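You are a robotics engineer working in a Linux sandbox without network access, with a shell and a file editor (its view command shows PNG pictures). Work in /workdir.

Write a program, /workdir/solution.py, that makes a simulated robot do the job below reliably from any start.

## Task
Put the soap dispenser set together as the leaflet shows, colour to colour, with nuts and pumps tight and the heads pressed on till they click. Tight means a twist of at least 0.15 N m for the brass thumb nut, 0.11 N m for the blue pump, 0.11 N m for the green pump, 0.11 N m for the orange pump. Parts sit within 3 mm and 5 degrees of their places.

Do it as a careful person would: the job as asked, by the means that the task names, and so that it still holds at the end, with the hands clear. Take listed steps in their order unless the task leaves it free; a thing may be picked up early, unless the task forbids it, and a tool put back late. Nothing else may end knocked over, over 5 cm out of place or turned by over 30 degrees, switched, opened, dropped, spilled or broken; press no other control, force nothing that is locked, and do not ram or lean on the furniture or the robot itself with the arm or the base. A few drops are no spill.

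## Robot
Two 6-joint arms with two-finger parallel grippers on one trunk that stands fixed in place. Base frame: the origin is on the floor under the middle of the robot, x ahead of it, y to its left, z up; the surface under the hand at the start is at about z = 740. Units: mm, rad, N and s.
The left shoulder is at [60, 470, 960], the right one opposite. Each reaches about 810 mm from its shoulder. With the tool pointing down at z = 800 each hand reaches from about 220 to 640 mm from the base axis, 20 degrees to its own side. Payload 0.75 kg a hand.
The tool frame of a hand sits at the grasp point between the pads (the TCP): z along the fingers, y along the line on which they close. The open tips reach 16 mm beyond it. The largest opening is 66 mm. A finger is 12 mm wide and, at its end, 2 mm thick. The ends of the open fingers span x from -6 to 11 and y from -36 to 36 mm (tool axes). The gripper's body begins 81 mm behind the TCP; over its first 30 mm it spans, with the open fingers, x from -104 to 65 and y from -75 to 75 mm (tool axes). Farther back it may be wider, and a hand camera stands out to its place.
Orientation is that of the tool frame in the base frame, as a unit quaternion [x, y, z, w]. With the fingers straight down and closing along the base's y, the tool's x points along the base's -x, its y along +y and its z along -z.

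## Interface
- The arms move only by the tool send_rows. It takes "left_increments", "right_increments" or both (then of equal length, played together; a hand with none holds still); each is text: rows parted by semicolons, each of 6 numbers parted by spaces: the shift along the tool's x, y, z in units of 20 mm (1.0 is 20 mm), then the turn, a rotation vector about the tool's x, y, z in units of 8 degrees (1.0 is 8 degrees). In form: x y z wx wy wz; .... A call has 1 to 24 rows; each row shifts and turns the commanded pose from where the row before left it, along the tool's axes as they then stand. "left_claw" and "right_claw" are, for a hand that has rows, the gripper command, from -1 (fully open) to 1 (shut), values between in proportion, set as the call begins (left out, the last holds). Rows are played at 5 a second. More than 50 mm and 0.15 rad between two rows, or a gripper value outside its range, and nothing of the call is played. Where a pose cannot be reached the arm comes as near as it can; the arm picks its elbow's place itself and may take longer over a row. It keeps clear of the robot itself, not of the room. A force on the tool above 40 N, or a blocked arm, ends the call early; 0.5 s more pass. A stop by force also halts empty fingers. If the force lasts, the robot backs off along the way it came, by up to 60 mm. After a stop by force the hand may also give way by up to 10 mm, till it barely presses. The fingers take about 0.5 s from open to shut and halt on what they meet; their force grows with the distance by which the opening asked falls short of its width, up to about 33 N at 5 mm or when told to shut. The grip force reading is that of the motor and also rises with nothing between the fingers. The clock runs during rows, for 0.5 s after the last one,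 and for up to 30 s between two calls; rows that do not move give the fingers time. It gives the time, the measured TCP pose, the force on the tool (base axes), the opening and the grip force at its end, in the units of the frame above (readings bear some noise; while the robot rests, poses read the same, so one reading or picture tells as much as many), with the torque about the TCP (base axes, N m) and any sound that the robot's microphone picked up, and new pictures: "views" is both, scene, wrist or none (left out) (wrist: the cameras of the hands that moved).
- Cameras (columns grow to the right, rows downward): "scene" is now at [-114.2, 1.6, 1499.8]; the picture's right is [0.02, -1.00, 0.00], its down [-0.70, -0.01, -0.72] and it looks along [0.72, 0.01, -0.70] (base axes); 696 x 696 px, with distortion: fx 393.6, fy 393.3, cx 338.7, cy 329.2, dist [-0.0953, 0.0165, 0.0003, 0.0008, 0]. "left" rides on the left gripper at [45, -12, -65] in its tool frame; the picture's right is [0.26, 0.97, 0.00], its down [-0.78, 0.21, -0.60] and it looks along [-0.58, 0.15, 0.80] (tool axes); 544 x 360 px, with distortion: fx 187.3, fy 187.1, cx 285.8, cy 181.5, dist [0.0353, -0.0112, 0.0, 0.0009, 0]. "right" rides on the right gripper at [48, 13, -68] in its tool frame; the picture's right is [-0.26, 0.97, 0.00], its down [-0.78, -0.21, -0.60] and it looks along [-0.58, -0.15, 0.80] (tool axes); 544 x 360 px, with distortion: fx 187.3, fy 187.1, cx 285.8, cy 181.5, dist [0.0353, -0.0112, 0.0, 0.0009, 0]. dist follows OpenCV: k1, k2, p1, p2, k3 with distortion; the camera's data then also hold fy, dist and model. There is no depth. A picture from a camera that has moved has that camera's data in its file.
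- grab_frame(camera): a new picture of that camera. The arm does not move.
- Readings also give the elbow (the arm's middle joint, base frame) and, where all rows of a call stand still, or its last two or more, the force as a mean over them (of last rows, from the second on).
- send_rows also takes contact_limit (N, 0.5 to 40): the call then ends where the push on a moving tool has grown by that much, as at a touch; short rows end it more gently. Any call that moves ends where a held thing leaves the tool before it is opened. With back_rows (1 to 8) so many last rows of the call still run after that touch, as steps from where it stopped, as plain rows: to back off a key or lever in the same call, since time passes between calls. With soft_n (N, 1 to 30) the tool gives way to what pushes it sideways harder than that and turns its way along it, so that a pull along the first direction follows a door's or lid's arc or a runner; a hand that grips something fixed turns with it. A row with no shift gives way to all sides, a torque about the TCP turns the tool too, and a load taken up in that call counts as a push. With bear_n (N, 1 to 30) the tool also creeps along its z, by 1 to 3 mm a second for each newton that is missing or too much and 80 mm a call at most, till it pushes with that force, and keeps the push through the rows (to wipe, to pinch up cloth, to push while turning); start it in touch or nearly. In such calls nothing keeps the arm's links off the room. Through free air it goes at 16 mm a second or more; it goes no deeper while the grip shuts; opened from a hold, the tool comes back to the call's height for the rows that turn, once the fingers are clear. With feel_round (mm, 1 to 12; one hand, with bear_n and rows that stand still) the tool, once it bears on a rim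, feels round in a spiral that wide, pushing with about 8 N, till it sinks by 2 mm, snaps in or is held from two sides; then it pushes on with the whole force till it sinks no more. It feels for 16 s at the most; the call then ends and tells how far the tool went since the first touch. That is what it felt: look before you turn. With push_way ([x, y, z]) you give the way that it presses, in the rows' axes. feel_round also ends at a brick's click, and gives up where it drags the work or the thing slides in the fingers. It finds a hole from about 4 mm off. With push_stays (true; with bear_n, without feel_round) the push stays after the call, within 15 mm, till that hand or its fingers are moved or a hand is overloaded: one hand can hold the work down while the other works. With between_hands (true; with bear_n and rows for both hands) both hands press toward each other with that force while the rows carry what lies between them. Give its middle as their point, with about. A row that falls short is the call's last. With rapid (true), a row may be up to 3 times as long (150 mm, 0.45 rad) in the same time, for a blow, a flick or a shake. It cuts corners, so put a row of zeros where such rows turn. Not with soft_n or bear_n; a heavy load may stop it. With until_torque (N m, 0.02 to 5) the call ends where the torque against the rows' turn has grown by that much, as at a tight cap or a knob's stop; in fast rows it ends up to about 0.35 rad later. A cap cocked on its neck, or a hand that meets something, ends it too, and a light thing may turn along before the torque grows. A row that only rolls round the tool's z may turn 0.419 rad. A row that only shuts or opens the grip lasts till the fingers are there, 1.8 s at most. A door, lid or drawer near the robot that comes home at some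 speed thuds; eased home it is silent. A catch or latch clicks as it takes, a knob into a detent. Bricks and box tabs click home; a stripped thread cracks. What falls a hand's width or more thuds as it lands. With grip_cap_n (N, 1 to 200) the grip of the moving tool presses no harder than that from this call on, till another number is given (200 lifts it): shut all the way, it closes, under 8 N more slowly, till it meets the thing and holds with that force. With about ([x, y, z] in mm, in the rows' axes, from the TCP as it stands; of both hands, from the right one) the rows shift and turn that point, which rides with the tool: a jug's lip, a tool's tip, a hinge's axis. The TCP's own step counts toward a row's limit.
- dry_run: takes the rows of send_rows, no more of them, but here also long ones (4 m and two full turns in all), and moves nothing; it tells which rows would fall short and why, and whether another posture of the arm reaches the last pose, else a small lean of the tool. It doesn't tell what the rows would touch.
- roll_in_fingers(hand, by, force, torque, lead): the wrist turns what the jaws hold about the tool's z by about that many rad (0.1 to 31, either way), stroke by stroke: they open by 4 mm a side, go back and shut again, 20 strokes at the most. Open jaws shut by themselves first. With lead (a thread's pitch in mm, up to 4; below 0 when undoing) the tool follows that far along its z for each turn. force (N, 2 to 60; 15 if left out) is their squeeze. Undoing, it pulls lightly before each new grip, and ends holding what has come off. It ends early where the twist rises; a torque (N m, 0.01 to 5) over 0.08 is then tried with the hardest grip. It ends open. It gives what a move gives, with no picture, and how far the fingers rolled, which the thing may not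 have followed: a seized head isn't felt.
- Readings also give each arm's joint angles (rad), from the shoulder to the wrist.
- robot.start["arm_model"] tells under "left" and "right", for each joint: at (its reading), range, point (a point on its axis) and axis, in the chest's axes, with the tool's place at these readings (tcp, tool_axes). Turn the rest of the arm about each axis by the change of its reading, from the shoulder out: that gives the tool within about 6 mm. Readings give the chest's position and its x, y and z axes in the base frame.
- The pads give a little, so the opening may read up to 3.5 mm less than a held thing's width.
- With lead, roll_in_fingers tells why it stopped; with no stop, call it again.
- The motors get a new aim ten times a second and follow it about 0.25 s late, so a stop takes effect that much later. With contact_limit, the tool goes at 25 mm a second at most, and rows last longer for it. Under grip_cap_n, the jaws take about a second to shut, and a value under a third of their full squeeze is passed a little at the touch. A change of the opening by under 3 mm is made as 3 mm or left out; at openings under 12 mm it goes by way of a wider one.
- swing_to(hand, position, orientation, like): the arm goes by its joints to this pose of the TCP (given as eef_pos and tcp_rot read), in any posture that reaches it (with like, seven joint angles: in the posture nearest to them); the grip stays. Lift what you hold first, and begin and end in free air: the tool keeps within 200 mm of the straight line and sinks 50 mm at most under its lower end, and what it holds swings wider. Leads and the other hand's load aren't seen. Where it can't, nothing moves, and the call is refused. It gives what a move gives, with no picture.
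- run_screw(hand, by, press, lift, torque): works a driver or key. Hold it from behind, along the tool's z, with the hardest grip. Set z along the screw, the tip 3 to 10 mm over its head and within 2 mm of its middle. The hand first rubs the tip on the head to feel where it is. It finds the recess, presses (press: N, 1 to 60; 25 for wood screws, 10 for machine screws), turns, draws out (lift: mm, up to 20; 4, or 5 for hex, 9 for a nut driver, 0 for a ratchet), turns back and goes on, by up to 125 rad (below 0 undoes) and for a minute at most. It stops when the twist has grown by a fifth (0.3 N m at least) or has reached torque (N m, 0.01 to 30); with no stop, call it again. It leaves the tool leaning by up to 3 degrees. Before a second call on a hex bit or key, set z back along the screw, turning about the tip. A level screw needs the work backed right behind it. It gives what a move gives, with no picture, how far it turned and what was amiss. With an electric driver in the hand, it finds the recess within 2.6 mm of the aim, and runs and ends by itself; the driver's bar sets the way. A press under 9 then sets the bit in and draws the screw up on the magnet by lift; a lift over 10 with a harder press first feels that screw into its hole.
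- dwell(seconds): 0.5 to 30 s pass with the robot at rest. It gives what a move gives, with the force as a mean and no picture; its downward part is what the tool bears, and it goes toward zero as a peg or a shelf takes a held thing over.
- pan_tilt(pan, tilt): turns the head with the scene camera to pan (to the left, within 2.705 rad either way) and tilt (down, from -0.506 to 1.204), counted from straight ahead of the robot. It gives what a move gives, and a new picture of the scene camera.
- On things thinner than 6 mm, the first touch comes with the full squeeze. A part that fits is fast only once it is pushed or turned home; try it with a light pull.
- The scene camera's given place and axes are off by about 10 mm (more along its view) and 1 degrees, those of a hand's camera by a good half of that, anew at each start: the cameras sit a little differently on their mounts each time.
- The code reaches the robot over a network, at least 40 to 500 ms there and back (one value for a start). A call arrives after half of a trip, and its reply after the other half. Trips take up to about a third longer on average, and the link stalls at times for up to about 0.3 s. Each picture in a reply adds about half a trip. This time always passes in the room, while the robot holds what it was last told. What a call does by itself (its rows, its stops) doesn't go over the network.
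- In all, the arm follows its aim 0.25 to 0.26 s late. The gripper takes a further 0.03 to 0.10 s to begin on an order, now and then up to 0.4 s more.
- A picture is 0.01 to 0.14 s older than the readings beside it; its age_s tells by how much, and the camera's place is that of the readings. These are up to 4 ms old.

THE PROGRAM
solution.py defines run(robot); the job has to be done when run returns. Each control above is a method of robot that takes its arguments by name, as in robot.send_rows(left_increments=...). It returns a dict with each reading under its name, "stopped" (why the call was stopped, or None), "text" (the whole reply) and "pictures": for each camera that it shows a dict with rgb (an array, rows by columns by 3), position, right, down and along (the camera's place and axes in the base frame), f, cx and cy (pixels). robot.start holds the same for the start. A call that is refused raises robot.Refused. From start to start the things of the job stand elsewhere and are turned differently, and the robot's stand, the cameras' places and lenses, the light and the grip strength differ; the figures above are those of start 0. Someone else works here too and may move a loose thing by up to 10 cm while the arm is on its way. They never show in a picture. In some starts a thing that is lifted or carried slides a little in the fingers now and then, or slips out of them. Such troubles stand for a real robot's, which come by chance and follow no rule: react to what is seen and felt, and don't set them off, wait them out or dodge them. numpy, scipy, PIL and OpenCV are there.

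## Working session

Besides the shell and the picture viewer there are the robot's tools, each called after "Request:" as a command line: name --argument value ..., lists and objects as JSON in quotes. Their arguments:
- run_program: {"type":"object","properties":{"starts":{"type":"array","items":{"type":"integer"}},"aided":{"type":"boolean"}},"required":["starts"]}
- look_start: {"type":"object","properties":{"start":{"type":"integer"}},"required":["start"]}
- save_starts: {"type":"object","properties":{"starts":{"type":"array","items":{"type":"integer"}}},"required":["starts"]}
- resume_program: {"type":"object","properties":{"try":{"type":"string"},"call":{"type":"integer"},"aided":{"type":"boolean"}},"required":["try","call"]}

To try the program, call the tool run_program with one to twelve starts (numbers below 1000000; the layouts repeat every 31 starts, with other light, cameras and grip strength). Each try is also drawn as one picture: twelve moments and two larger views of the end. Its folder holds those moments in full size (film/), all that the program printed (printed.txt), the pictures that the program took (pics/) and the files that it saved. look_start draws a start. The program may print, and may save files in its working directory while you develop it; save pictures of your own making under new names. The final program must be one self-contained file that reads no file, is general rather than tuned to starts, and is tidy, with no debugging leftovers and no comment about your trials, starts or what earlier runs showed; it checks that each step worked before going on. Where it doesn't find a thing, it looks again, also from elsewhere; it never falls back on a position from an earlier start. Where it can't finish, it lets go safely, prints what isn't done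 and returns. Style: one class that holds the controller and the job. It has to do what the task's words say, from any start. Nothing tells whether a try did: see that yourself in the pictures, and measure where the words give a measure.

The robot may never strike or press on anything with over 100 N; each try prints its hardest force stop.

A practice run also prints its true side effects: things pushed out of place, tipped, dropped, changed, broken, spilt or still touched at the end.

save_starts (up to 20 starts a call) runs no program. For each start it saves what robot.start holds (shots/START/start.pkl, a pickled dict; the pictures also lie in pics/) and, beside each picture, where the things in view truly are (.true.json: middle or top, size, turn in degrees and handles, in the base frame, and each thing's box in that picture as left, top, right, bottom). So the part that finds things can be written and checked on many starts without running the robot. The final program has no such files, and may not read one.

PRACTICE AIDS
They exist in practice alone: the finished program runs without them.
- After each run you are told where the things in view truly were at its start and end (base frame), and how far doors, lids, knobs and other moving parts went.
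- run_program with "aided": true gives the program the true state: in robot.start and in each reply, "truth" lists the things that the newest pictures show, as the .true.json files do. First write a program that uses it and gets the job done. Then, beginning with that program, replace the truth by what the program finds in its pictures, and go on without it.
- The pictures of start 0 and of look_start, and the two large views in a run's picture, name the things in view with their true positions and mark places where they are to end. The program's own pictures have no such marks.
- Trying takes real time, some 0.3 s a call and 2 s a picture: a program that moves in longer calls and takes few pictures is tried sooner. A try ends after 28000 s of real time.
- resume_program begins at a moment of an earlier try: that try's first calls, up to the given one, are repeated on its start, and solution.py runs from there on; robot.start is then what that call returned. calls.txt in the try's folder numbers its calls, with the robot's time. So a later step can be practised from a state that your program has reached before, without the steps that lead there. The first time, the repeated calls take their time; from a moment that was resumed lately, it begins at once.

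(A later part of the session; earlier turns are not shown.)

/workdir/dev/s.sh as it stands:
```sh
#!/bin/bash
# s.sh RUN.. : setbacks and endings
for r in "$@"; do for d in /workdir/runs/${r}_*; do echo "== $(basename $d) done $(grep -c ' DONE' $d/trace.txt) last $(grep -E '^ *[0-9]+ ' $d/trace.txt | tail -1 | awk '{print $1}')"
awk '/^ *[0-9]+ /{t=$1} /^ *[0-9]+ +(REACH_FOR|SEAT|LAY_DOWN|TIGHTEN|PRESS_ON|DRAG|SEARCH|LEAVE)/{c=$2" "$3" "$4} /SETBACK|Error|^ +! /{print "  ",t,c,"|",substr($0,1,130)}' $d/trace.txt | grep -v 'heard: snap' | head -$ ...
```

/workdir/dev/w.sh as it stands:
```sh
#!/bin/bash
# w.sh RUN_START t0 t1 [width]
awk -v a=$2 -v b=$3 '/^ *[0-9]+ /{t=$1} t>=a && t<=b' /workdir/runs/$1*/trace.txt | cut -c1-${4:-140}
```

Request:
run_program --starts '[174,177,181,182,179,180,165,185]' --aided true

```text
start 174: the program ran to its end; ended at 2299 s after 1169 calls; force stops 0; side effects: none; picture: runs/072_start174/film.png
truly, at the start (base frame, mm): neck bar middle [307.0, 119.0, 759.0], turned -91.0 degrees; blue dispenser bottle middle [537.0, 522.0, 800.0], turned -100.0 degrees; green dispenser bottle middle [572.0, 344.0, 800.0], turned -139.0 degrees; orange dispenser bottle middle [342.0, 412.0, 800.0], turned 72.0 degrees; brass thumb nut middle [541.0, 154.0, 748.0], turned 137.0 degrees; brass thumb nut middle [473.0, 376.0, 748.0], turned 87.0 degrees; blue pump middle [598.0, -280.0, 754.0], turned 55.0 degrees; blue pump head middle [238.0, 24.0, 751.0], turned 156.0 degrees; green pump middle [414.0, -56.0, 754.0], turned 101.0 degrees; green pump head middle [302.0, -314.0, 751.0], turned 4.0 degrees; orange pump middle [600.0, 114.0, 754.0], turned -123.0 degrees; orange pump head middle [383.0, 111.0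, 751.0], turned -102.0 degrees; bar rest middle [307.0, 119.0, 748.0], turned -91.0 degrees; peg board middle [325.0, -191.0, 752.0], turned -91.0 degrees; dispenser stand middle [468.0, 150.0, 803.0], turned -90.0 degrees; pump holder middle [563.0, -155.0, 794.0], turned -99.0 degrees
truly, at the end (base frame, mm): neck bar middle [467.0, 149.0, 850.0], turned -90.0 degrees; blue dispenser bottle middle [466.0, 235.0, 810.0], turned -91.0 degrees; green dispenser bottle middle [466.0, 151.0, 810.0], turned -89.0 degrees; orange dispenser bottle middle [466.0, 65.0, 810.0], turned 89.0 degrees; brass thumb nut middle [466.0, 8.0, 862.0], turned 111.0 degrees; brass thumb nut middle [466.0, 294.0, 862.0], turned 73.0 degrees; blue pump middle [466.0, 235.0, 826.0], turned 21.0 degrees; blue pump head middle [455.0, 235.0, 894.0], turned -91.0 degrees; green pump middle [466.0, 151.0, 826.0], turned 29.0 degrees; green pump head middle [455.0, 151.0, 894.0], turned -91.0 degrees; orange pump middle [466.0, 65.0, 826.0], turned 39.0 degrees; orange pump head middle [455.0, 65.0, 893.0], turned -90.0 degrees
12 done; real 3203

start 177: the program ran to its end; ended at 2260 s after 1242 calls; force stops 0; side effects: none; picture: runs/072_start177/film.png
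truly, at the start (base frame, mm): neck bar middle [341.0, 84.0, 759.0], turned -81.0 degrees; blue dispenser bottle middle [300.0, 387.0, 800.0], turned 23.0 degrees; green dispenser bottle middle [372.0, 297.0, 800.0], turned -83.0 degrees; orange dispenser bottle middle [526.0, 350.0, 800.0], turned 118.0 degrees; brass thumb nut middle [408.0, 413.0, 748.0], turned 174.0 degrees; brass thumb nut middle [557.0, 164.0, 748.0], turned 80.0 degrees; blue pump middle [274.0, -293.0, 753.0], turned 170.0 degrees; blue pump head middle [357.0, -216.0, 763.0], turned 147.0 degrees; green pump middle [359.0, -381.0, 754.0], turned -11.0 degrees; green pump head middle [464.0, -357.0, 751.0], turned -84.0 degrees; orange pump middle [604.0, -129.0, 754.0], turned -87.0 degrees; orange pump head middle [253.0, -193.0, 751.0], turned -172.0 degrees; bar rest middle [341.0, 84.0, 748.0], turned -81.0 degrees; dispenser stand middle [468.0, 100.0, 803.0], turned -90.0 degrees; peg board middle [379.0, -215.0, 752.0], turned -101.0 degrees; pump holder middle [513.0, -184.0, 794.0], turned -107.0 degrees
truly, at the end (base frame, mm): neck bar middle [469.0, 101.0, 850.0], turned -89.0 degrees; blue dispenser bottle middle [467.0, 187.0, 810.0], turned -91.0 degrees; green dispenser bottle middle [470.0, 101.0, 810.0], turned -88.0 degrees; orange dispenser bottle middle [470.0, 16.0, 810.0], turned 90.0 degrees; brass thumb nut middle [467.0, 244.0, 862.0], turned 130.0 degrees; brass thumb nut middle [471.0, -42.0, 862.0], turned -45.0 degrees; blue pump middle [467.0, 187.0, 826.0], turned 22.0 degrees; blue pump head middle [455.0, 187.0, 894.0], turned -91.0 degrees; green pump middle [470.0, 101.0, 826.0], turned 26.0 degrees; green pump head middle [458.0, 101.0, 893.0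], turned -89.0 degrees; orange pump middle [470.0, 16.0, 826.0], turned 5.0 degrees; orange pump head middle [458.0, 17.0, 893.0], turned -91.0 degrees
12 done; real 3048

start 181: the program ran to its end; ended at 2102 s after 1083 calls; force stops 0; side effects: none; picture: runs/072_start181/film.png
truly, at the start (base frame, mm): neck bar middle [329.0, 8.0, 759.0], turned -88.0 degrees; blue dispenser bottle middle [586.0, 73.0, 800.0], turned 134.0 degrees; green dispenser bottle middle [442.0, 393.0, 800.0], turned 166.0 degrees; orange dispenser bottle middle [303.0, 232.0, 800.0], turned -58.0 degrees; brass thumb nut middle [435.0, 307.0, 748.0], turned -73.0 degrees; brass thumb nut middle [538.0, 351.0, 748.0], turned -30.0 degrees; blue pump middle [555.0, -177.0, 754.0], turned -173.0 degrees; blue pump head middle [595.0, -247.0, 751.0], turned 44.0 degrees; green pump head middle [301.0, -191.0, 751.0], turned -93.0 degrees; orange pump middle [465.0, -315.0, 754.0], turned 19.0 degrees; orange pump head middle [235.0, -363.0, 751.0], turned -31.0 degrees; bar rest middle [329.0, 8.0, 748.0], turned -88.0 degrees; dispenser stand middle [468.0, 0.0, 803.0], turned -90.0 degrees; peg board middle [348.0, -310.0, 752.0], turned -90.0 degrees; pump holder middle [492.0, -342.0, 794.0], turned -96.0 degrees
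truly, at the end (base frame, mm): neck bar middle [469.0, -1.0, 850.0], turned -90.0 degrees; blue dispenser bottle middle [468.0, 86.0, 810.0], turned 92.0 degrees; green dispenser bottle middle [467.0, 2.0, 810.0], turned 91.0 degrees; orange dispenser bottle middle [468.0, -84.0, 810.0], turned 92.0 degrees; brass thumb nut middle [468.0, -142.0, 862.0], turned -31.0 degrees; brass thumb nut middle [467.0, 144.0, 862.0], turned -110.0 degrees; blue pump middle [468.0, 86.0, 826.0], turned 27.0 degrees; blue pump head middle [456.0, 86.0, 894.0], turned -89.0 degrees; green pump middle [467.0, 2.0, 826.0], turned -167.0 degrees; green pump head middle [456.0, 2.0, 893.0], turned -89.0 degrees; orange pump middle [468.0, -84.0, 826.0], turned -29.0 degrees; orange pump head middle [456.0, -84.0, 893.0], turned -89.0 degrees; pump holder middle [492.0, -342.0, 794.0], turned -96.0 degrees
12 done; real 2922

start 182: the program ran to its end; ended at 2372 s after 1191 calls; force stops 0; side effects: none; picture: runs/072_start182/film.png
truly, at the start (base frame, mm): neck bar middle [363.0, 50.0, 759.0], turned -90.0 degrees; blue dispenser bottle middle [595.0, 410.0, 800.0], turned -35.0 degrees; green dispenser bottle middle [375.0, 264.0, 800.0], turned 31.0 degrees; orange dispenser bottle middle [418.0, 367.0, 800.0], turned -167.0 degrees; brass thumb nut middle [521.0, 317.0, 748.0], turned -122.0 degrees; brass thumb nut middle [607.0, 210.0, 748.0], turned 118.0 degrees; blue pump middle [591.0, -385.0, 754.0], turned 138.0 degrees; blue pump head middle [624.0, -218.0, 751.0], turned 130.0 degrees; green pump middle [435.0, -103.0, 755.0], turned -159.0 degrees; green pump head middle [386.0, -235.0, 763.0], turned 90.0 degrees; orange pump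 middle [661.0, -143.0, 754.0], turned 91.0 degrees; orange pump head middle [295.0, -95.0, 751.0], turned -94.0 degrees; pump holder middle [513.0, -292.0, 794.0], turned -93.0 degrees; peg board middle [398.0, -260.0, 752.0], turned -90.0 degrees; bar rest middle [363.0, 50.0, 748.0], turned -90.0 degrees; dispenser stand middle [518.0, 50.0, 803.0], turned -90.0 degrees
truly, at the end (base frame, mm): neck bar middle [514.0, 50.0, 850.0], turned -90.0 degrees; blue dispenser bottle middle [515.0, 135.0, 810.0], turned -89.0 degrees; green dispenser bottle middle [515.0, 51.0, 810.0], turned -91.0 degrees; orange dispenser bottle middle [516.0, -34.0, 810.0], turned -88.0 degrees; brass thumb nut middle [515.0, 193.0, 862.0], turned -163.0 degrees; brass thumb nut middle [515.0, -93.0, 862.0], turned 137.0 degrees; blue pump middle [515.0, 135.0, 826.0], turned 33.0 degrees; blue pump head middle [503.0, 135.0, 893.0], turned -89.0 degrees; green pump middle [515.0, 51.0, 826.0], turned 50.0 degrees; green pump head middle [503.0, 50.0, 893.0], turned -88.0 degrees; orange pump middle [516.0, -34.0, 826.0], turned -9.0 degrees; orange pump head middle [504.0, -35.0, 893.0], turned -89.0 degrees
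12 done; real 3113

start 179: the program ran to its end; ended at 2606 s after 1224 calls; force stops 0; side effects: none; picture: runs/072_start179/film.png
truly, at the start (base frame, mm): neck bar middle [286.0, 146.0, 759.0], turned -100.0 degrees; blue dispenser bottle middle [387.0, 418.0, 800.0], turned -83.0 degrees; green dispenser bottle middle [293.0, 402.0, 800.0], turned -110.0 degrees; orange dispenser bottle middle [330.0, 583.0, 800.0], turned 60.0 degrees; brass thumb nut middle [609.0, 306.0, 748.0], turned -55.0 degrees; brass thumb nut middle [498.0, 517.0, 748.0], turned -139.0 degrees; blue pump middle [442.0, -279.0, 758.0], turned -85.0 degrees; blue pump head middle [384.0, 152.0, 751.0], turned 62.0 degrees; green pump middle [539.0, -279.0, 754.0], turned -161.0 degrees; green pump head middle [333.0, -182.0, 763.0], turned 96.0 degrees; orange pump middle [580.0, 151.0, 754.0], turned 62.0 degrees; orange pump head middle [593.0, -122.0, 751.0], turned -162.0 degrees; dispenser stand middle [468.0, 150.0, 803.0], turned -90.0 degrees; bar rest middle [286.0, 146.0, 748.0], turned -100.0 degrees; peg board middle [344.0, -159.0, 752.0], turned -87.0 degrees; pump holder middle [488.0, -160.0, 794.0], turned -102.0 degrees
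truly, at the end (base frame, mm): neck bar middle [456.0, 153.0, 850.0], turned -88.0 degrees; blue dispenser bottle middle [453.0, 237.0, 810.0], turned -87.0 degrees; green dispenser bottle middle [457.0, 152.0, 810.0], turned -90.0 degrees; orange dispenser bottle middle [461.0, 66.0, 810.0], turned -89.0 degrees; brass thumb nut middle [463.0, 9.0, 862.0], turned -164.0 degrees; brass thumb nut middle [452.0, 295.0, 862.0], turned -176.0 degrees; blue pump middle [453.0, 237.0, 826.0], turned 26.0 degrees; blue pump head middle [442.0, 237.0, 893.0], turned -88.0 degrees; green pump middle [457.0, 152.0, 826.0], turned 28.0 degrees; green pump head middle [446.0, 152.0, 893.0], turned -89.0 degrees; orange pump middle [461.0, 66.0, 826.0], turned 24.0 degrees; orange pump head middle [450.0, 66.0, 893.0], turned -88.0 degrees
12 done; real 3311

start 180: the program ran to its end; ended at 2155 s after 1207 calls; force stops 0; side effects: none; picture: runs/072_start180/film.png
truly, at the start (base frame, mm): neck bar middle [409.0, -35.0, 759.0], turned -92.0 degrees; blue dispenser bottle middle [391.0, 456.0, 800.0], turned 53.0 degrees; green dispenser bottle middle [566.0, 452.0, 800.0], turned -69.0 degrees; orange dispenser bottle middle [448.0, 297.0, 800.0], turned 153.0 degrees; brass thumb nut middle [542.0, 265.0, 748.0], turned 108.0 degrees; brass thumb nut middle [309.0, 346.0, 748.0], turned -31.0 degrees; blue pump middle [591.0, -465.0, 754.0], turned -122.0 degrees; blue pump head middle [671.0, -96.0, 751.0], turned 82.0 degrees; green pump middle [524.0, -377.0, 754.0], turned -27.0 degrees; green pump head middle [291.0, -149.0, 751.0], turned 156.0 degrees; orange pump middle [628.0, -205.0, 754.0], turned 45.0 degrees; orange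 pump head middle [475.0, -294.0, 751.0], turned -138.0 degrees; bar rest middle [409.0, -35.0, 748.0], turned -92.0 degrees; dispenser stand middle [518.0, 50.0, 803.0], turned -90.0 degrees; peg board middle [425.0, -346.0, 752.0], turned -71.0 degrees; pump holder middle [560.0, -310.0, 794.0], turned -71.0 degrees
truly, at the end (base frame, mm): neck bar middle [502.0, 50.0, 850.0], turned -88.0 degrees; blue dispenser bottle middle [498.0, 136.0, 810.0], turned 91.0 degrees; green dispenser bottle middle [501.0, 51.0, 810.0], turned -89.0 degrees; orange dispenser bottle middle [505.0, -34.0, 810.0], turned 91.0 degrees; brass thumb nut middle [507.0, -91.0, 862.0], turned 112.0 degrees; brass thumb nut middle [495.0, 194.0, 862.0], turned -98.0 degrees; blue pump middle [498.0, 136.0, 826.0], turned -8.0 degrees; blue pump head middle [486.0, 135.0, 893.0], turned -88.0 degrees; green pump middle [501.0, 51.0, 826.0], turned 9.0 degrees; green pump head middle [490.0, 51.0, 893.0], turned -88.0 degrees; orange pump middle [505.0, -34.0, 826.0], turned -18.0 degrees; orange pump head middle [493.0, -34.0, 893.0], turned -89.0 degrees; peg board middle [425.0, -346.0, 752.0], turned -71.0 degrees
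12 done; real 3016

start 165: the program ran to its end; ended at 2227 s after 1128 calls; force stops 0; side effects: none; picture: runs/072_start165/film.png
truly, at the start (base frame, mm): neck bar middle [257.0, -29.0, 759.0], turned -87.0 degrees; blue dispenser bottle middle [360.0, 393.0, 800.0], turned 153.0 degrees; green dispenser bottle middle [405.0, 205.0, 800.0], turned 126.0 degrees; orange dispenser bottle middle [243.0, 328.0, 800.0], turned 67.0 degrees; brass thumb nut middle [542.0, 53.0, 748.0], turned -146.0 degrees; brass thumb nut middle [342.0, 76.0, 748.0], turned 179.0 degrees; blue pump middle [564.0, -78.0, 754.0], turned -40.0 degrees; blue pump head middle [317.0, -84.0, 751.0], turned 161.0 degrees; green pump middle [603.0, -311.0, 754.0], turned 17.0 degrees; green pump head middle [290.0, -439.0, 751.0], turned 163.0 degrees; orange pump middle [434.0, -363.0, 754.0], turned 93.0 degrees; orange pump head middle [402.0, -516.0, 751.0], turned 6.0 degrees; dispenser stand middle [418.0, -50.0, 803.0], turned -90.0 degrees; bar rest middle [257.0, -29.0, 748.0], turned -87.0 degrees; pump holder middle [508.0, -389.0, 794.0], turned -75.0 degrees; peg board middle [342.0, -418.0, 752.0], turned -80.0 degrees
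truly, at the end (base frame, mm): neck bar middle [417.0, -50.0, 850.0], turned -90.0 degrees; blue dispenser bottle middle [418.0, 35.0, 810.0], turned 89.0 degrees; green dispenser bottle middle [419.0, -49.0, 810.0], turned 91.0 degrees; orange dispenser bottle middle [418.0, -134.0, 810.0], turned -89.0 degrees; brass thumb nut middle [419.0, -192.0, 862.0], turned -162.0 degrees; brass thumb nut middle [418.0, 94.0, 862.0], turned 118.0 degrees; blue pump middle [418.0, 35.0, 826.0], turned -33.0 degrees; blue pump head middle [407.0, 35.0, 893.0], turned -90.0 degrees; green pump middle [419.0, -49.0, 826.0], turned -10.0 degrees; green pump head middle [407.0, -49.0, 893.0], turned -90.0 degrees; orange pump middle [418.0, -134.0, 826.0], turned -53.0 degrees; orange pump head middle [406.0, -134.0, 893.0], turned -89.0 degrees; pump holder middle [508.0, -389.0, 794.0], turned -75.0 degrees; peg board middle [342.0, -418.0, 752.0], turned -80.0 degrees
12 done; real 3018

start 185: the program ran to its end; ended at 3290 s after 1567 calls; force stops 0; side effects: none; picture: runs/072_start185/film.png
truly, at the start (base frame, mm): neck bar middle [290.0, -33.0, 759.0], turned -99.0 degrees; blue dispenser bottle middle [576.0, 315.0, 800.0], turned 164.0 degrees; green dispenser bottle middle [285.0, 233.0, 800.0], turned 129.0 degrees; orange dispenser bottle middle [496.0, 463.0, 800.0], turned 160.0 degrees; brass thumb nut middle [367.0, 196.0, 748.0], turned 114.0 degrees; brass thumb nut middle [471.0, 256.0, 748.0], turned 77.0 degrees; blue pump middle [528.0, -469.0, 754.0], turned 137.0 degrees; blue pump head middle [430.0, -457.0, 751.0], turned -30.0 degrees; green pump middle [461.0, -400.0, 754.0], turned -88.0 degrees; green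 pump head middle [286.0, -351.0, 751.0], turned 58.0 degrees; orange pump middle [227.0, -209.0, 754.0], turned 88.0 degrees; orange pump head middle [552.0, -207.0, 751.0], turned -2.0 degrees; bar rest middle [290.0, -33.0, 748.0], turned -99.0 degrees; dispenser stand middle [468.0, -50.0, 803.0], turned -90.0 degrees; peg board middle [333.0, -338.0, 752.0], turned -102.0 degrees; pump holder middle [518.0, -395.0, 794.0], turned -102.0 degrees
truly, at the end (base frame, mm): neck bar middle [475.0, -50.0, 850.0], turned -87.0 degrees; blue dispenser bottle middle [470.0, 35.0, 810.0], turned 94.0 degrees; green dispenser bottle middle [475.0, -51.0, 810.0], turned 92.0 degrees; orange dispenser bottle middle [479.0, -135.0, 810.0], turned 88.0 degrees; brass thumb nut middle [483.0, -193.0, 862.0], turned 110.0 degrees; brass thumb nut middle [466.0, 92.0, 862.0], turned 35.0 degrees; blue pump middle [470.0, 35.0, 826.0], turned 4.0 degrees; blue pump head middle [459.0, 34.0, 893.0], turned -82.0 degrees; green pump middle [475.0, -51.0, 826.0], turned -20.0 degrees; green pump head middle [464.0, -52.0, 893.0], turned -87.0 degrees; orange pump middle [479.0, -135.0, 826.0], turned 1.0 degrees; orange pump head middle [350.0, -155.0, 750.0], turned -88.0 degrees; pump holder middle [518.0, -395.0, 794.0], turned -102.0 degrees
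11 done; real 4029
```

```bash
cd /workdir; N=40 dev/s.sh 072 | cut -c1-170
```

```text
== 072_start165 done 12 last 2224
   332 REACH_FOR blue bottle | SETBACK the blue bottle isn't held well enough
   1646 REACH_FOR orange pump | SETBACK there is no room to take the orange pump that way
   1734 SEAT orange pump | SETBACK the orange pump isn't held well enough
   1752 LAY_DOWN right right | SETBACK the orange pump has slipped in the fingers
== 072_start174 done 12 last 2296
   1360 REACH_FOR blue pump | SETBACK there is no room to take the blue pump that way
== 072_start177 done 12 last 2257
   320 REACH_FOR orange pump | SETBACK the orange pump isn't as it was
   1659 REACH_FOR orange pump | SETBACK the orange pump has slipped in the fingers
== 072_start179 done 12 last 2602
   1897 REACH_FOR orange pump | SETBACK there is no room to take the orange pump that way
== 072_start180 done 12 last 2151
== 072_start181 done 12 last 2098
== 072_start182 done 12 last 2367
   827 REACH_FOR right nut | SETBACK something is in the right hand's way
   1024 REACH_FOR right nut | SETBACK something is in the right hand's way
== 072_start185 done 11 last 3290
   1631 REACH_FOR green pump | SETBACK there is no room to take the green pump that way
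   2711 SEARCH orange head | SETBACK the orange head can't be brought to its place
   3024 SEARCH orange head | SETBACK the orange head can't be brought to its place
   3200 REACH_FOR stand right | SETBACK the right arm has no free way
   3217 REACH_FOR stand right | SETBACK the right arm has no free way
   3232 REACH_FOR stand right | SETBACK the right arm has no free way
   3246 REACH_FOR stand right | SETBACK the right arm has no free way
   3260 REACH_FOR stand right | SETBACK the right arm has no free way
   3274 REACH_FOR stand right | SETBACK the right arm has no free way
```

View /workdir/runs/072_start185/film.png

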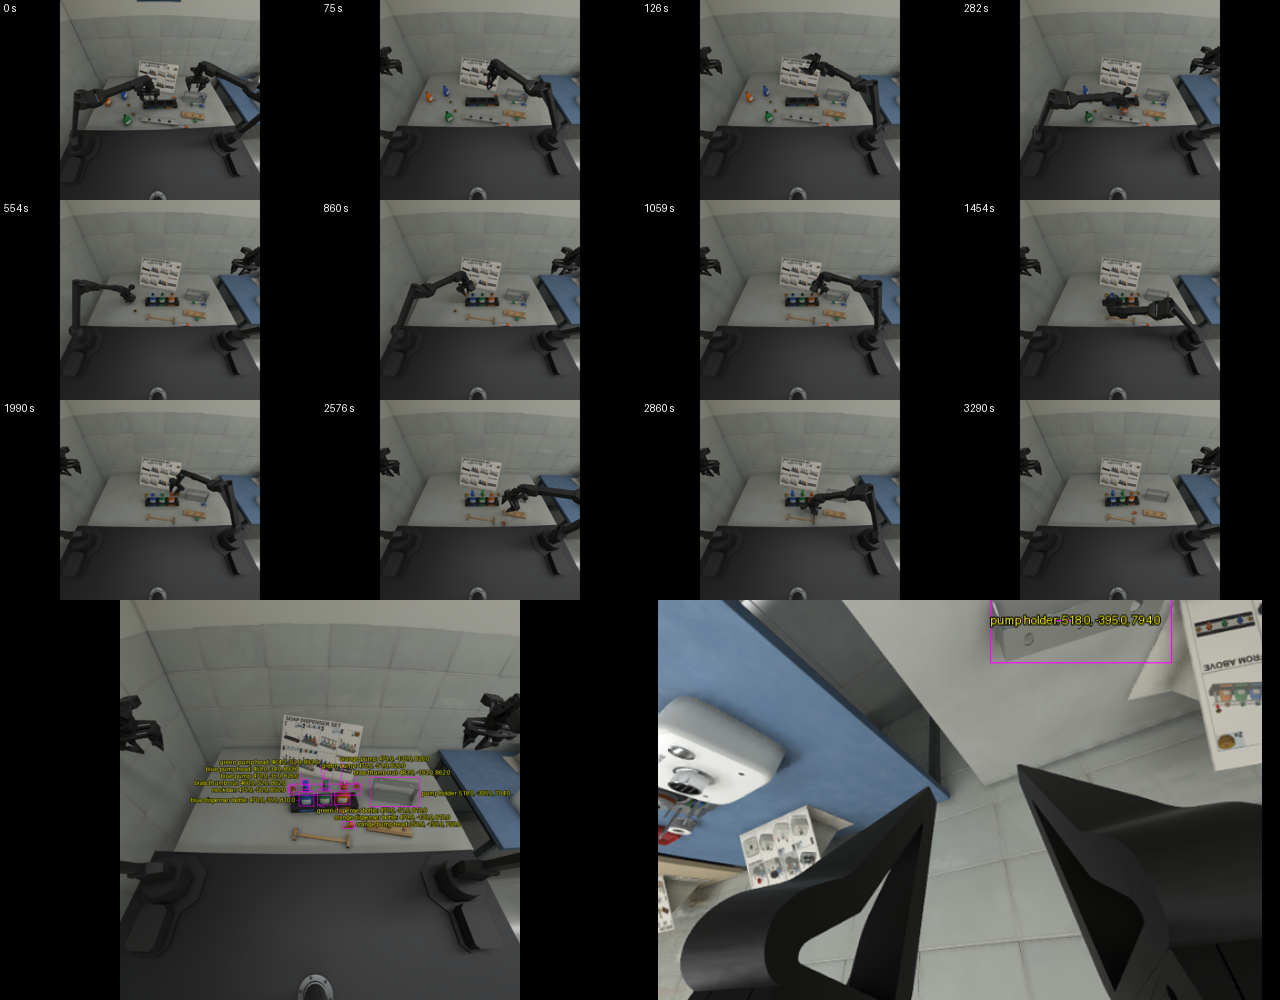

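```bash
cd /workdir && dev/w.sh 072_start185 2150 3300 150 | grep -v -E 'refit (stand|peg|rest|pump holder|neck)' | head -170
```

```text
2150   refit blue head 0.74/-0.4 d [ 1.3 -0.3 -0.3] err [ 4.5 -3.4 -1.1] l0/0
2153   refit blue head 0.76/-0.5 d [-0.3  0.1  0.3] err [ 4.2 -3.5 -0.7] l0/0
2159  grip 0.54/-0.8 gap 24.5 d [-1.2 -0.2  1. ] [ 3. -5.  2.] err [ 5.4 -3.5 -2. ] l5/0
2162  turn -11/-11  gap 24.5/33 [-10.5   2.2 153. ] yaw -12.0 tilt 0 stand [466.0, -49.0] -89.0 85.0
2163  grip 0.57/-0.9 gap 24.5 d [ 0.  -0.1  0. ] [ 0. -0. -0.] err [ 6.1 -3.7 -3. ] l5/0
2163  PRESS left 20
2170  turn 2/2  gap 24.5/33 [-10.5   2.2 154. ] yaw -10.0 tilt 1 stand [466.0, -49.0] -89.0 87.0
2171  grip 0.49/-0.8 gap 24.5 d [-0.1  0.2  0. ] [0. 0. 0.] err [ 5.5 -3.6 -1.8] l5/1
2176  turn 19/19  gap 24.5/33 [-11.6  -3.8 154. ] yaw 9.0 tilt 0 stand [466.0, -49.0] -89.0 96.0
2177  grip 0.58/-0.7 gap 24.5 d [ 0.1  0.1 -0.2] [-0. -0. -0.] err [ 5.5 -2.8 -2.6] l5/0
2179  turn -5/-5  gap 24.5/33 [-10.5  -1.8 153. ] yaw 4.0 tilt 1 stand [466.0, -49.0] -89.0 91.0
2180  grip 0.55/-0.8 gap 24.5 d [-0.  -0.1  0. ] [-0. -0.  0.] err [ 5.1 -2.6 -2.8] l5/1
2184  LEAVE left blue head
2188   refit blue head 0.62/-0.3 d [ 0.1  1.2 -0.9] err [ 4.6 -2.4 -1.3] l1/1
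2188 DONE blue head [ -9.5   0.2 153. ] yaw 4.0 tilt 1 stand [466.0, -49.0] -89.0 bottle 91.0 real 2926
2188 REACH_FOR green head right c2 w26 tilt30 e2.27
2200  refit green head 0.82/-0.1 d [-1.7 -0.1 -0.6] err [-1.7 -1.6 -1.2] l0/0
2203  refit green head 0.90/0.0 d [-0.1  0.2 -0.3] err [-1.9 -1.3 -1.4] l1/0
2208 grip 0.85/0.4 gap 24.5 d [-0.3 -0.2 -0.4] [1. 1. 1.] err [-2.  -1.2 -0.7] l2/0
2211 grip 0.85/0.5 gap 24.5 d [ 0.2 -0.  -0.5] [0. 0. 0.] err [-1.5 -2.  -0.8] l2/0
2211 SEAT green head right c1 w26 tilt31 e1.23
2220  grip 0.85/0.5 gap 24.5 d [ 0.  -0.1  0.4] [-0.  0.  0.] err [ 5.6 -5.7  0.1] l0/3
2220  refit green pump 0.83/-0.0 d [ 0.7  1.  -1.8] err [ 4.5 -4.9 -1.8] l0/0
2223  grip 0.84/0.5 gap 24.5 d [-0.  0.  0.] [-0.  0. -0.] err [ 5.1 -5.4 -0.1] l0/2
2223  refit green pump 0.88/-0.3 d [-0.7  0.1  1.1] err [ 3.7 -5.1 -0.5] l0/0
2226  peck [-0.4  5.3  2.1]
2230  peck [ 0.1 -0.2 -0.7]
2231 PRESS_ON green head
2231  PRESS right 25
     ! heard: snap
2239  LEAVE right green head
2243   refit green head 0.60/-0.3 d [ 0.4  1.1 -0.7] err [ 5.  -6.3  0.2] l1/1
2243 FACE_FRONT green head
2243  REACH_FOR green head right c3 w26 tilt30 e1.25 turn-17
2248   refit green head 0.61/-0.3 d [ 0.4 -0.3 -0.6] err [ 5.5 -7.  -0.2] l0/1
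2252   refit green head 0.63/-0.5 d [-1.1  0.3  1.1] err [ 4.5 -7.8  1. ] l0/1
2257  grip 0.69/0.0 gap 24.5 d [-0.7 -0.2  1.2] [ 8.  2. 13.] err [ 5.3 -4.6  0.8] l2/1
2260  turn -17/-17  gap 24.5/33 [ -9.9   3.2 153. ] yaw -17.0 tilt 1 stand [466.0, -49.0] -89.0 85.0
2261  grip 0.61/0.1 gap 24.5 d [-0.1  0.   0.2] [-0.  0. -0.] err [ 5.3 -5.6  0.1] l2/1
2265  LEAVE right green head
2269   refit green head 0.68/-0.3 d [ 0.6  0.2 -0.1] err [ 5.5 -5.8 -0.8] l1/1
2269  REACH_FOR green head right c3 w26 tilt30 e1.00 turn28
2274   refit green head 0.67/-0.2 d [-0.3 -0.5 -0.3] err [ 4.7 -6.4 -0.6] l0/1
2277   refit green head 0.66/-0.4 d [-0.1  0.2  0.3] err [ 4.5 -6.2 -0.2] l0/1
2284  grip 0.59/-0.4 gap 24.5 d [0.1 0.2 0.2] [ 0. -0.  1.] err [ 4.6 -5.1  0.5] l1/1
2286  turn 28/28  gap 24.5/33 [-10.   -1.8 153. ] yaw 11.0 tilt 0 stand [466.0, -49.0] -89.0 96.0
2288  grip 0.61/-0.4 gap 24.5 d [ 0.2 -0.  -0.2] [ 0. -0.  0.] err [ 3.9 -4.5  0.7] l1/1
2288  PRESS right 20
2294  turn 0/0  gap 24.5/33 [-10.1  -2.8 154. ] yaw 12.0 tilt 1 stand [466.0, -49.0] -89.0 96.0
2295  grip 0.60/-0.5 gap 24.5 d [-0.1 -0.   0. ] [ 0. -0.  0.] err [ 4.4 -5.  -0.3] l1/1
2298  turn -19/-19  gap 24.5/33 [-10.    2.2 154. ] yaw -8.0 tilt 0 stand [466.0, -49.0] -89.0 85.0
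2300  grip 0.52/-0.5 gap 24.5 d [0.  0.1 0.1] [-0.  0. -0.] err [ 4.8 -5.5  0.3] l1/0
2304  turn 6/6  gap 24.5/33 [-10.    0.2 153. ] yaw -2.0 tilt 1 stand [466.0, -49.0] -89.0 90.0
2304  grip 0.57/-0.5 gap 24.5 d [-0.2 -0.1  0.1] [-0.  0.  0.] err [ 4.8 -5.1 -0.4] l1/1
2308  LEAVE right green head
2313   refit green head 0.61/-0.3 d [-0.  -1.  -0.7] err [ 5.8 -6.5 -0.2] l0/1
2313  REACH_FOR green head right c3 w26 tilt30 e1.24 turn-16
2317   refit green head 0.62/-0.3 d [-0.1 -0.1 -0.6] err [ 5.7 -7.3 -0.1] l0/1
2320   refit green head 0.64/-0.5 d [-0.8  0.2  0.7] err [ 5.  -8.   0.8] l0/1
2326  grip 0.64/0.2 gap 24.5 d [-1.  -0.4  1. ] [ 7.  2. 14.] err [ 5.  -4.7  1. ] l2/1
2329  turn -16/-16  gap 24.5/33 [-10.9   3.2 154. ] yaw -18.0 tilt 1 stand [466.0, -49.0] -89.0 85.0
2330  grip 0.59/0.2 gap 24.5 d [-0.  -0.   0.1] [-0.  0.  0.] err [ 5.1 -5.3  0.2] l2/1
2334  LEAVE right green head
2338   refit green head 0.76/-0.3 d [ 0.9 -0.  -0.4] err [ 5.6 -5.7 -0.9] l1/1
2338  REACH_FOR green head right c3 w26 tilt30 e1.00 turn29
2345   refit green head 0.76/0.3 d [-1.7 -0.5 -1.2] err [ 3.5 -4.9 -2.2] l0/1
2348   refit green head 0.80/0.4 d [-0.   0.2  0.3] err [ 3.5 -4.7 -2.1] l0/1
2354  grip 0.77/0.5 gap 24.5 d [ 0.5 -0.2  0.2] [ 0. -0. -1.] err [ 3.8 -4.4 -1. ] l0/1
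2355  turn 29/29  gap 24.5/33 [-11.1  -2.8 153. ] yaw 11.0 tilt 1 stand [466.0, -49.0] -89.0 96.0
2356  grip 0.78/0.5 gap 24.5 d [ 0.1 -0.  -0.1] [ 0. -0. -0.] err [ 3.1 -5.1 -0.8] l1/1
2356  PRESS right 20
2363  turn 2/2  gap 24.5/33 [-11.1  -2.8 153. ] yaw 13.0 tilt 1 stand [466.0, -49.0] -89.0 96.0
2364  grip 0.78/0.5 gap 24.5 d [ 0.  0. -0.] [-0. -0.  0.] err [ 3.8 -5.3 -1. ] l1/1
2368  turn -19/-19  gap 24.5/33 [-11.    0.2 153. ] yaw -5.0 tilt 1 stand [466.0, -49.0] -89.0 85.0
2368  grip 0.79/0.5 gap 24.5 d [ 0.1  0.  -0. ] [0. 0. 0.] err [ 4.1 -4.6 -1. ] l1/1
2371  turn 5/5  gap 24.5/33 [-10.   -0.8 153. ] yaw -1.0 tilt 1 stand [466.0, -49.0] -89.0 89.0
2372  grip 0.78/0.5 gap 24.5 d [-0.  -0.  -0.1] [ 0.  0. -0.] err [ 3.8 -5.3 -1. ] l0/1
2375  LEAVE right green head
2380   refit green head 0.77/0.3 d [ 0.4  0.4 -0.4] err [ 3.4 -5.2 -1.5] l1/1
2380 DONE green head [-10.   -0.8 153. ] yaw -1.0 tilt 1 stand [466.0, -49.0] -89.0 bottle 90.0 real 3199
2380 REACH_FOR orange head right c12 w26 tilt10 e0.93
2398  refit orange head 0.85/0.0 d [ 0.3 -0.6 -0.3] err [ 1.  -5.5  0. ] l0/0
2401  refit orange head 0.93/0.1 d [ 0.2 -0.2 -0.7] err [ 1.1 -5.6 -0.7] l0/0
2407 grip 0.77/0.4 gap 24.5 d [-1.1 -0.5 -0.7] [10.  8. -5.] err [ 0.7 -5.7 -1.5] l12/0
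2412 grip 0.74/0.3 gap 24.5 d [-0.1  0.1  0. ] [ 0. -0.  0.] err [ 0.5 -5.8 -1. ] l12/0
2412 LAY_DOWN right right c7 w26 tilt10 e1.38
2428  grip 0.75/0.2 gap 24.5 d [ 0.   0.3 -0.1] [-0.  0. -0.] err [ 3.4 -2.2  0.9] l0/12
2438  SEARCH orange head
2456   found orange head [ 2.2 -2.7  0.2] l90/90
2456 REACH_FOR orange head right c10 w6 tilt2 e1.60
2471  refit orange head 0.85/-0.3 d [0.3 0.8 0.2] err [ 2.3 -2.3  0.4] l90/90
2474  refit orange head 0.87/-0.4 d [-0.1 -0.1  0.7] err [ 2.2 -2.4  1.2] l90/90
2479 grip 0.87/0.1 gap 5.9 d [ 0.6 -1.1 -0.3] [1. 0. 1.] err [ 1.9 -1.9  1.7] l91/91
2483 grip 0.84/-0.0 gap 5.9 d [ 0.  -0.1  0. ] [-0. -0.  0.] err [ 2.2 -3.   1.4] l91/91
2483 LAY_DOWN right right c12 w6 tilt15 e2.17
2491  grip 0.82/0.1 gap 5.9 d [ 0.   0.1 -0.2] [ 0.  0. -0.] err [ 1.4 -1.8  1.4] l90/89
2500  SEARCH orange head
2519   found orange head [ 1.  -1.8 -0.6] l90/90
2519 REACH_FOR orange head right c11 w6 tilt2 e2.35
2535  refit orange head 0.88/-0.2 d [-0.6  0.5  0.2] err [ 0.4 -1.3 -0.3] l90/90
2537  refit orange head 0.89/-0.3 d [-0.  -0.   0.6] err [ 0.4 -1.4  0.2] l90/90
2542 grip 0.81/-0.0 gap 5.9 d [ 0.3 -1.  -0.6] [ 1. -0.  1.] err [ 0.8 -1.3  0.8] l91/89
2548 grip 0.81/0.0 gap 5.9 d [ 0.  -0.1 -0.4] [0. 0. 0.] err [ 1.5 -2.4  1.1] l90/89
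2548 LAY_DOWN right right c12 w6 tilt15 e2.17
2554  grip 0.82/0.0 gap 5.9 d [-0.1 -0.1  0.2] [ 0. -0. -0.] err [ 1.4 -1.9  1.4] l90/89
2564  SEARCH orange head
2583   found orange head [ 0.8 -2.4 -0.3] l90/90
2583 REACH_FOR orange head right c11 w6 tilt2 e2.36
2599  refit orange head 0.84/-0.3 d [-0.8  1.   0.3] err [ 0.2 -1.6 -0.1] l90/90
2602  refit orange head 0.87/-0.3 d [ 0.1 -0.1  0.4] err [ 0.2 -1.7  0.3] l90/90
2608 grip 0.85/0.2 gap 5.9 d [ 0.9 -1.1 -0.6] [ 1. -0.  2.] err [ 0.4 -0.9  1.4] l91/89
2613 grip 0.83/0.3 gap 5.9 d [-0.1 -0.1 -0.2] [0. 0. 0.] err [ 1.5 -2.7  0.7] l91/89
2613 LAY_DOWN right right c12 w6 tilt15 e2.18
2620  grip 0.82/0.3 gap 5.9 d [-0.  -0.1  0.1] [ 0. -0. -0.] err [ 1.4 -1.4  0.7] l90/89
2629  SEARCH orange head
2649   found orange head [ 0.9 -2.4 -0.6] l90/90
2649 REACH_FOR orange head right c11 w6 tilt2 e2.35
2664  refit orange head 0.83/-0.2 d [-0.8  0.6  0.2] err [ 0.3 -1.9 -0.5] l90/90
2666  refit orange head 0.89/-0.3 d [ 0.2 -0.2  0.8] err [ 0.4 -2.   0.3] l90/90
2671 grip 0.82/0.1 gap 5.9 d [-0.3 -1.2 -0.4] [1. 0. 1.] err [ 1.  -1.7  0.7] l91/90
2676 grip 0.83/0.1 gap 5.9 d [ 0.  -0.  -0.3] [0. 0. 0.] err [ 1.5 -2.7  0.7] l91/90
2676 LAY_DOWN right right c12 w6 tilt15 e2.17
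2684  grip 0.88/0.0 gap 5.9 d [-0.   0.1  0. ] [ 0. -0. -0.] err [ 1.9 -1.6  1. ] l90/89
2693  SEARCH orange head
2711   found orange head [ 0.6 -2.1  0.3] l90/90
SETBACK the orange head can't be brought to its place
2711 RECOVER orange head
2717 REACH_FOR orange head right c10 w6 tilt1 e2.35
2731  refit orange head 0.85/-0.3 d [-0.4  0.8  0.2] err [ 0.4 -1.4  0.5] l90/90
2734  refit orange head 0.88/-0.4 d [-0.  -0.1  0.3] err [ 0.3 -1.5  0.9] l90/90
2739 grip 0.80/-0.2 gap 5.9 d [ 0.1 -1.  -0.1] [1. 0. 1.] err [ 0.5 -0.7  1.1] l91/90
2744 grip 0.83/-0.1 gap 5.9 d [ 0.   0.  -0.5] [0. 0. 0.] err [ 1.1 -2.9  1.3] l91/90
2744 LAY_DOWN right right c12 w6 tilt15 e1.93
2752  grip 0.87/-0.1 gap 5.9 d [-0.1 -0.1  0.5] [-0. -0.  0.] err [ 1.5 -4.2  0.9] l90/90
2761  SEARCH orange head
2780   found orange head [ 1.6 -3.1 -0.9] l90/90
2780 REACH_FOR orange head right c11 w6 tilt2 e1.72
2793  refit orange head 0.83/-0.4 d [0.5 1.  0.3] err [ 1.7 -2.6 -0.7] l90/90
2796  refit orange head 0.84/-0.5 d [ 0.  -0.   0.9] err [ 1.8 -2.6  0.2] l90/90
2802 grip 0.87/0.1 gap 5.9 d [ 0.9 -1.1 -0.4] [1. 0. 1.] err [ 1.9 -2.4  0.8] l91/91
2807 grip 0.83/0.1 gap 5.9 d [ 0.  -0.2 -0.3] [0. 0. 0.] err [ 2.6 -3.8  1.5] l92/91
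2807 LAY_DOWN right right c12 w6 tilt15 e1.93
2814  grip 0.87/0.1 gap 5.9 d [-0.   0.1  0.3] [-0. -0. -0.] err [ 1.4 -3.6  0.6] l90/90
2823  SEARCH orange head
2841   found orange head [ 0.7 -3.6 -0.2] l90/90
2841 REACH_FOR orange head right c10 w6 tilt1 e1.73
2854  refit orange head 0.84/-0.4 d [1.3 1.1 0.2] err [ 1.7 -2.9  0. ] l90/90
2857  refit orange head 0.85/-0.4 d [-0.2 -0.2  0.4] err [ 1.5 -3.1  0.4] l90/90
2862 grip 0.82/0.1 gap 5.9 d [-0.  -1.3 -0.5] [1. 0. 2.] err [ 1.4 -3.   1. ] l92/91
2866 grip 0.85/0.1 gap 5.9 d [-0.  -0.1  0.1] [-0. -0.  0.] err [ 2.3 -3.1  0.4] l91/91
2866 LAY_DOWN right right c12 w6 tilt15 e1.93
2873  grip 0.85/0.1 gap 5.9 d [-0.  0.  0.] [ 0.  0. -0.] err [ 2.  -3.4  0.8] l90/90
2883  SEARCH orange head
2901   found orange head [ 0.6 -3.5 -0.7] l90/90
2901 REACH_FOR orange head right c11 w6 tilt1 e1.73
2915  refit orange head 0.86/-0.3 d [0.9 0.9 0.2] err [ 1.2 -2.9 -0.5] l90/90
2918  refit orange head 0.84/-0.4 d [-0.1 -0.1  1. ] err [ 1.2 -3.   0.5] l90/90
2924 grip 0.85/0.0 gap 5.9 d [ 0.5 -1.1 -0.4] [1. 0. 1.] err [ 1.2 -2.5  1.2] l92/91
2929 grip 0.80/0.1 gap 5.9 d [ 0.  -0.2 -0.3] [0. 0. 0.] err [ 2.6 -3.6  0.8] l92/91
2929 LAY_DOWN right right c12 w6 tilt15 e1.93
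2936  grip 0.87/0.1 gap 5.9 d [-0.   0.1  0.3] [ 0. -0. -0.] err [ 1.8 -3.8  0.8] l90/90
2946  SEARCH orange head
2964   found orange head [ 0.9 -3.3 -0.4] l90/90
2964 REACH_FOR orange head right c10 w6 tilt2 e1.71
2977  refit orange head 0.86/-0.3 d [1.1 0.7 0.2] err [ 1.7 -3.  -0.2] l90/90
2980  refit orange head 0.85/-0.4 d [-0.2 -0.   0.7] err [ 1.6 -3.   0.5] l90/90
2986 grip 0.84/0.0 gap 5.9 d [-0.3 -1.2 -0.4] [1. 0. 1.] err [ 1.8 -2.9  1.1] l92/91
2991 grip 0.84/-0.0 gap 5.9 d [-0.  -0.1 -0.1] [0. 0. 0.] err [ 2.5 -3.7  1.4] l91/91
2991 LAY_DOWN right right c12 w6 tilt16 e1.93
2998  grip 0.84/0.0 gap 5.9 d [-0.   0.   0.2] [-0.  0.  0.] err [ 1.7 -4.1  0.7] l90/90
```

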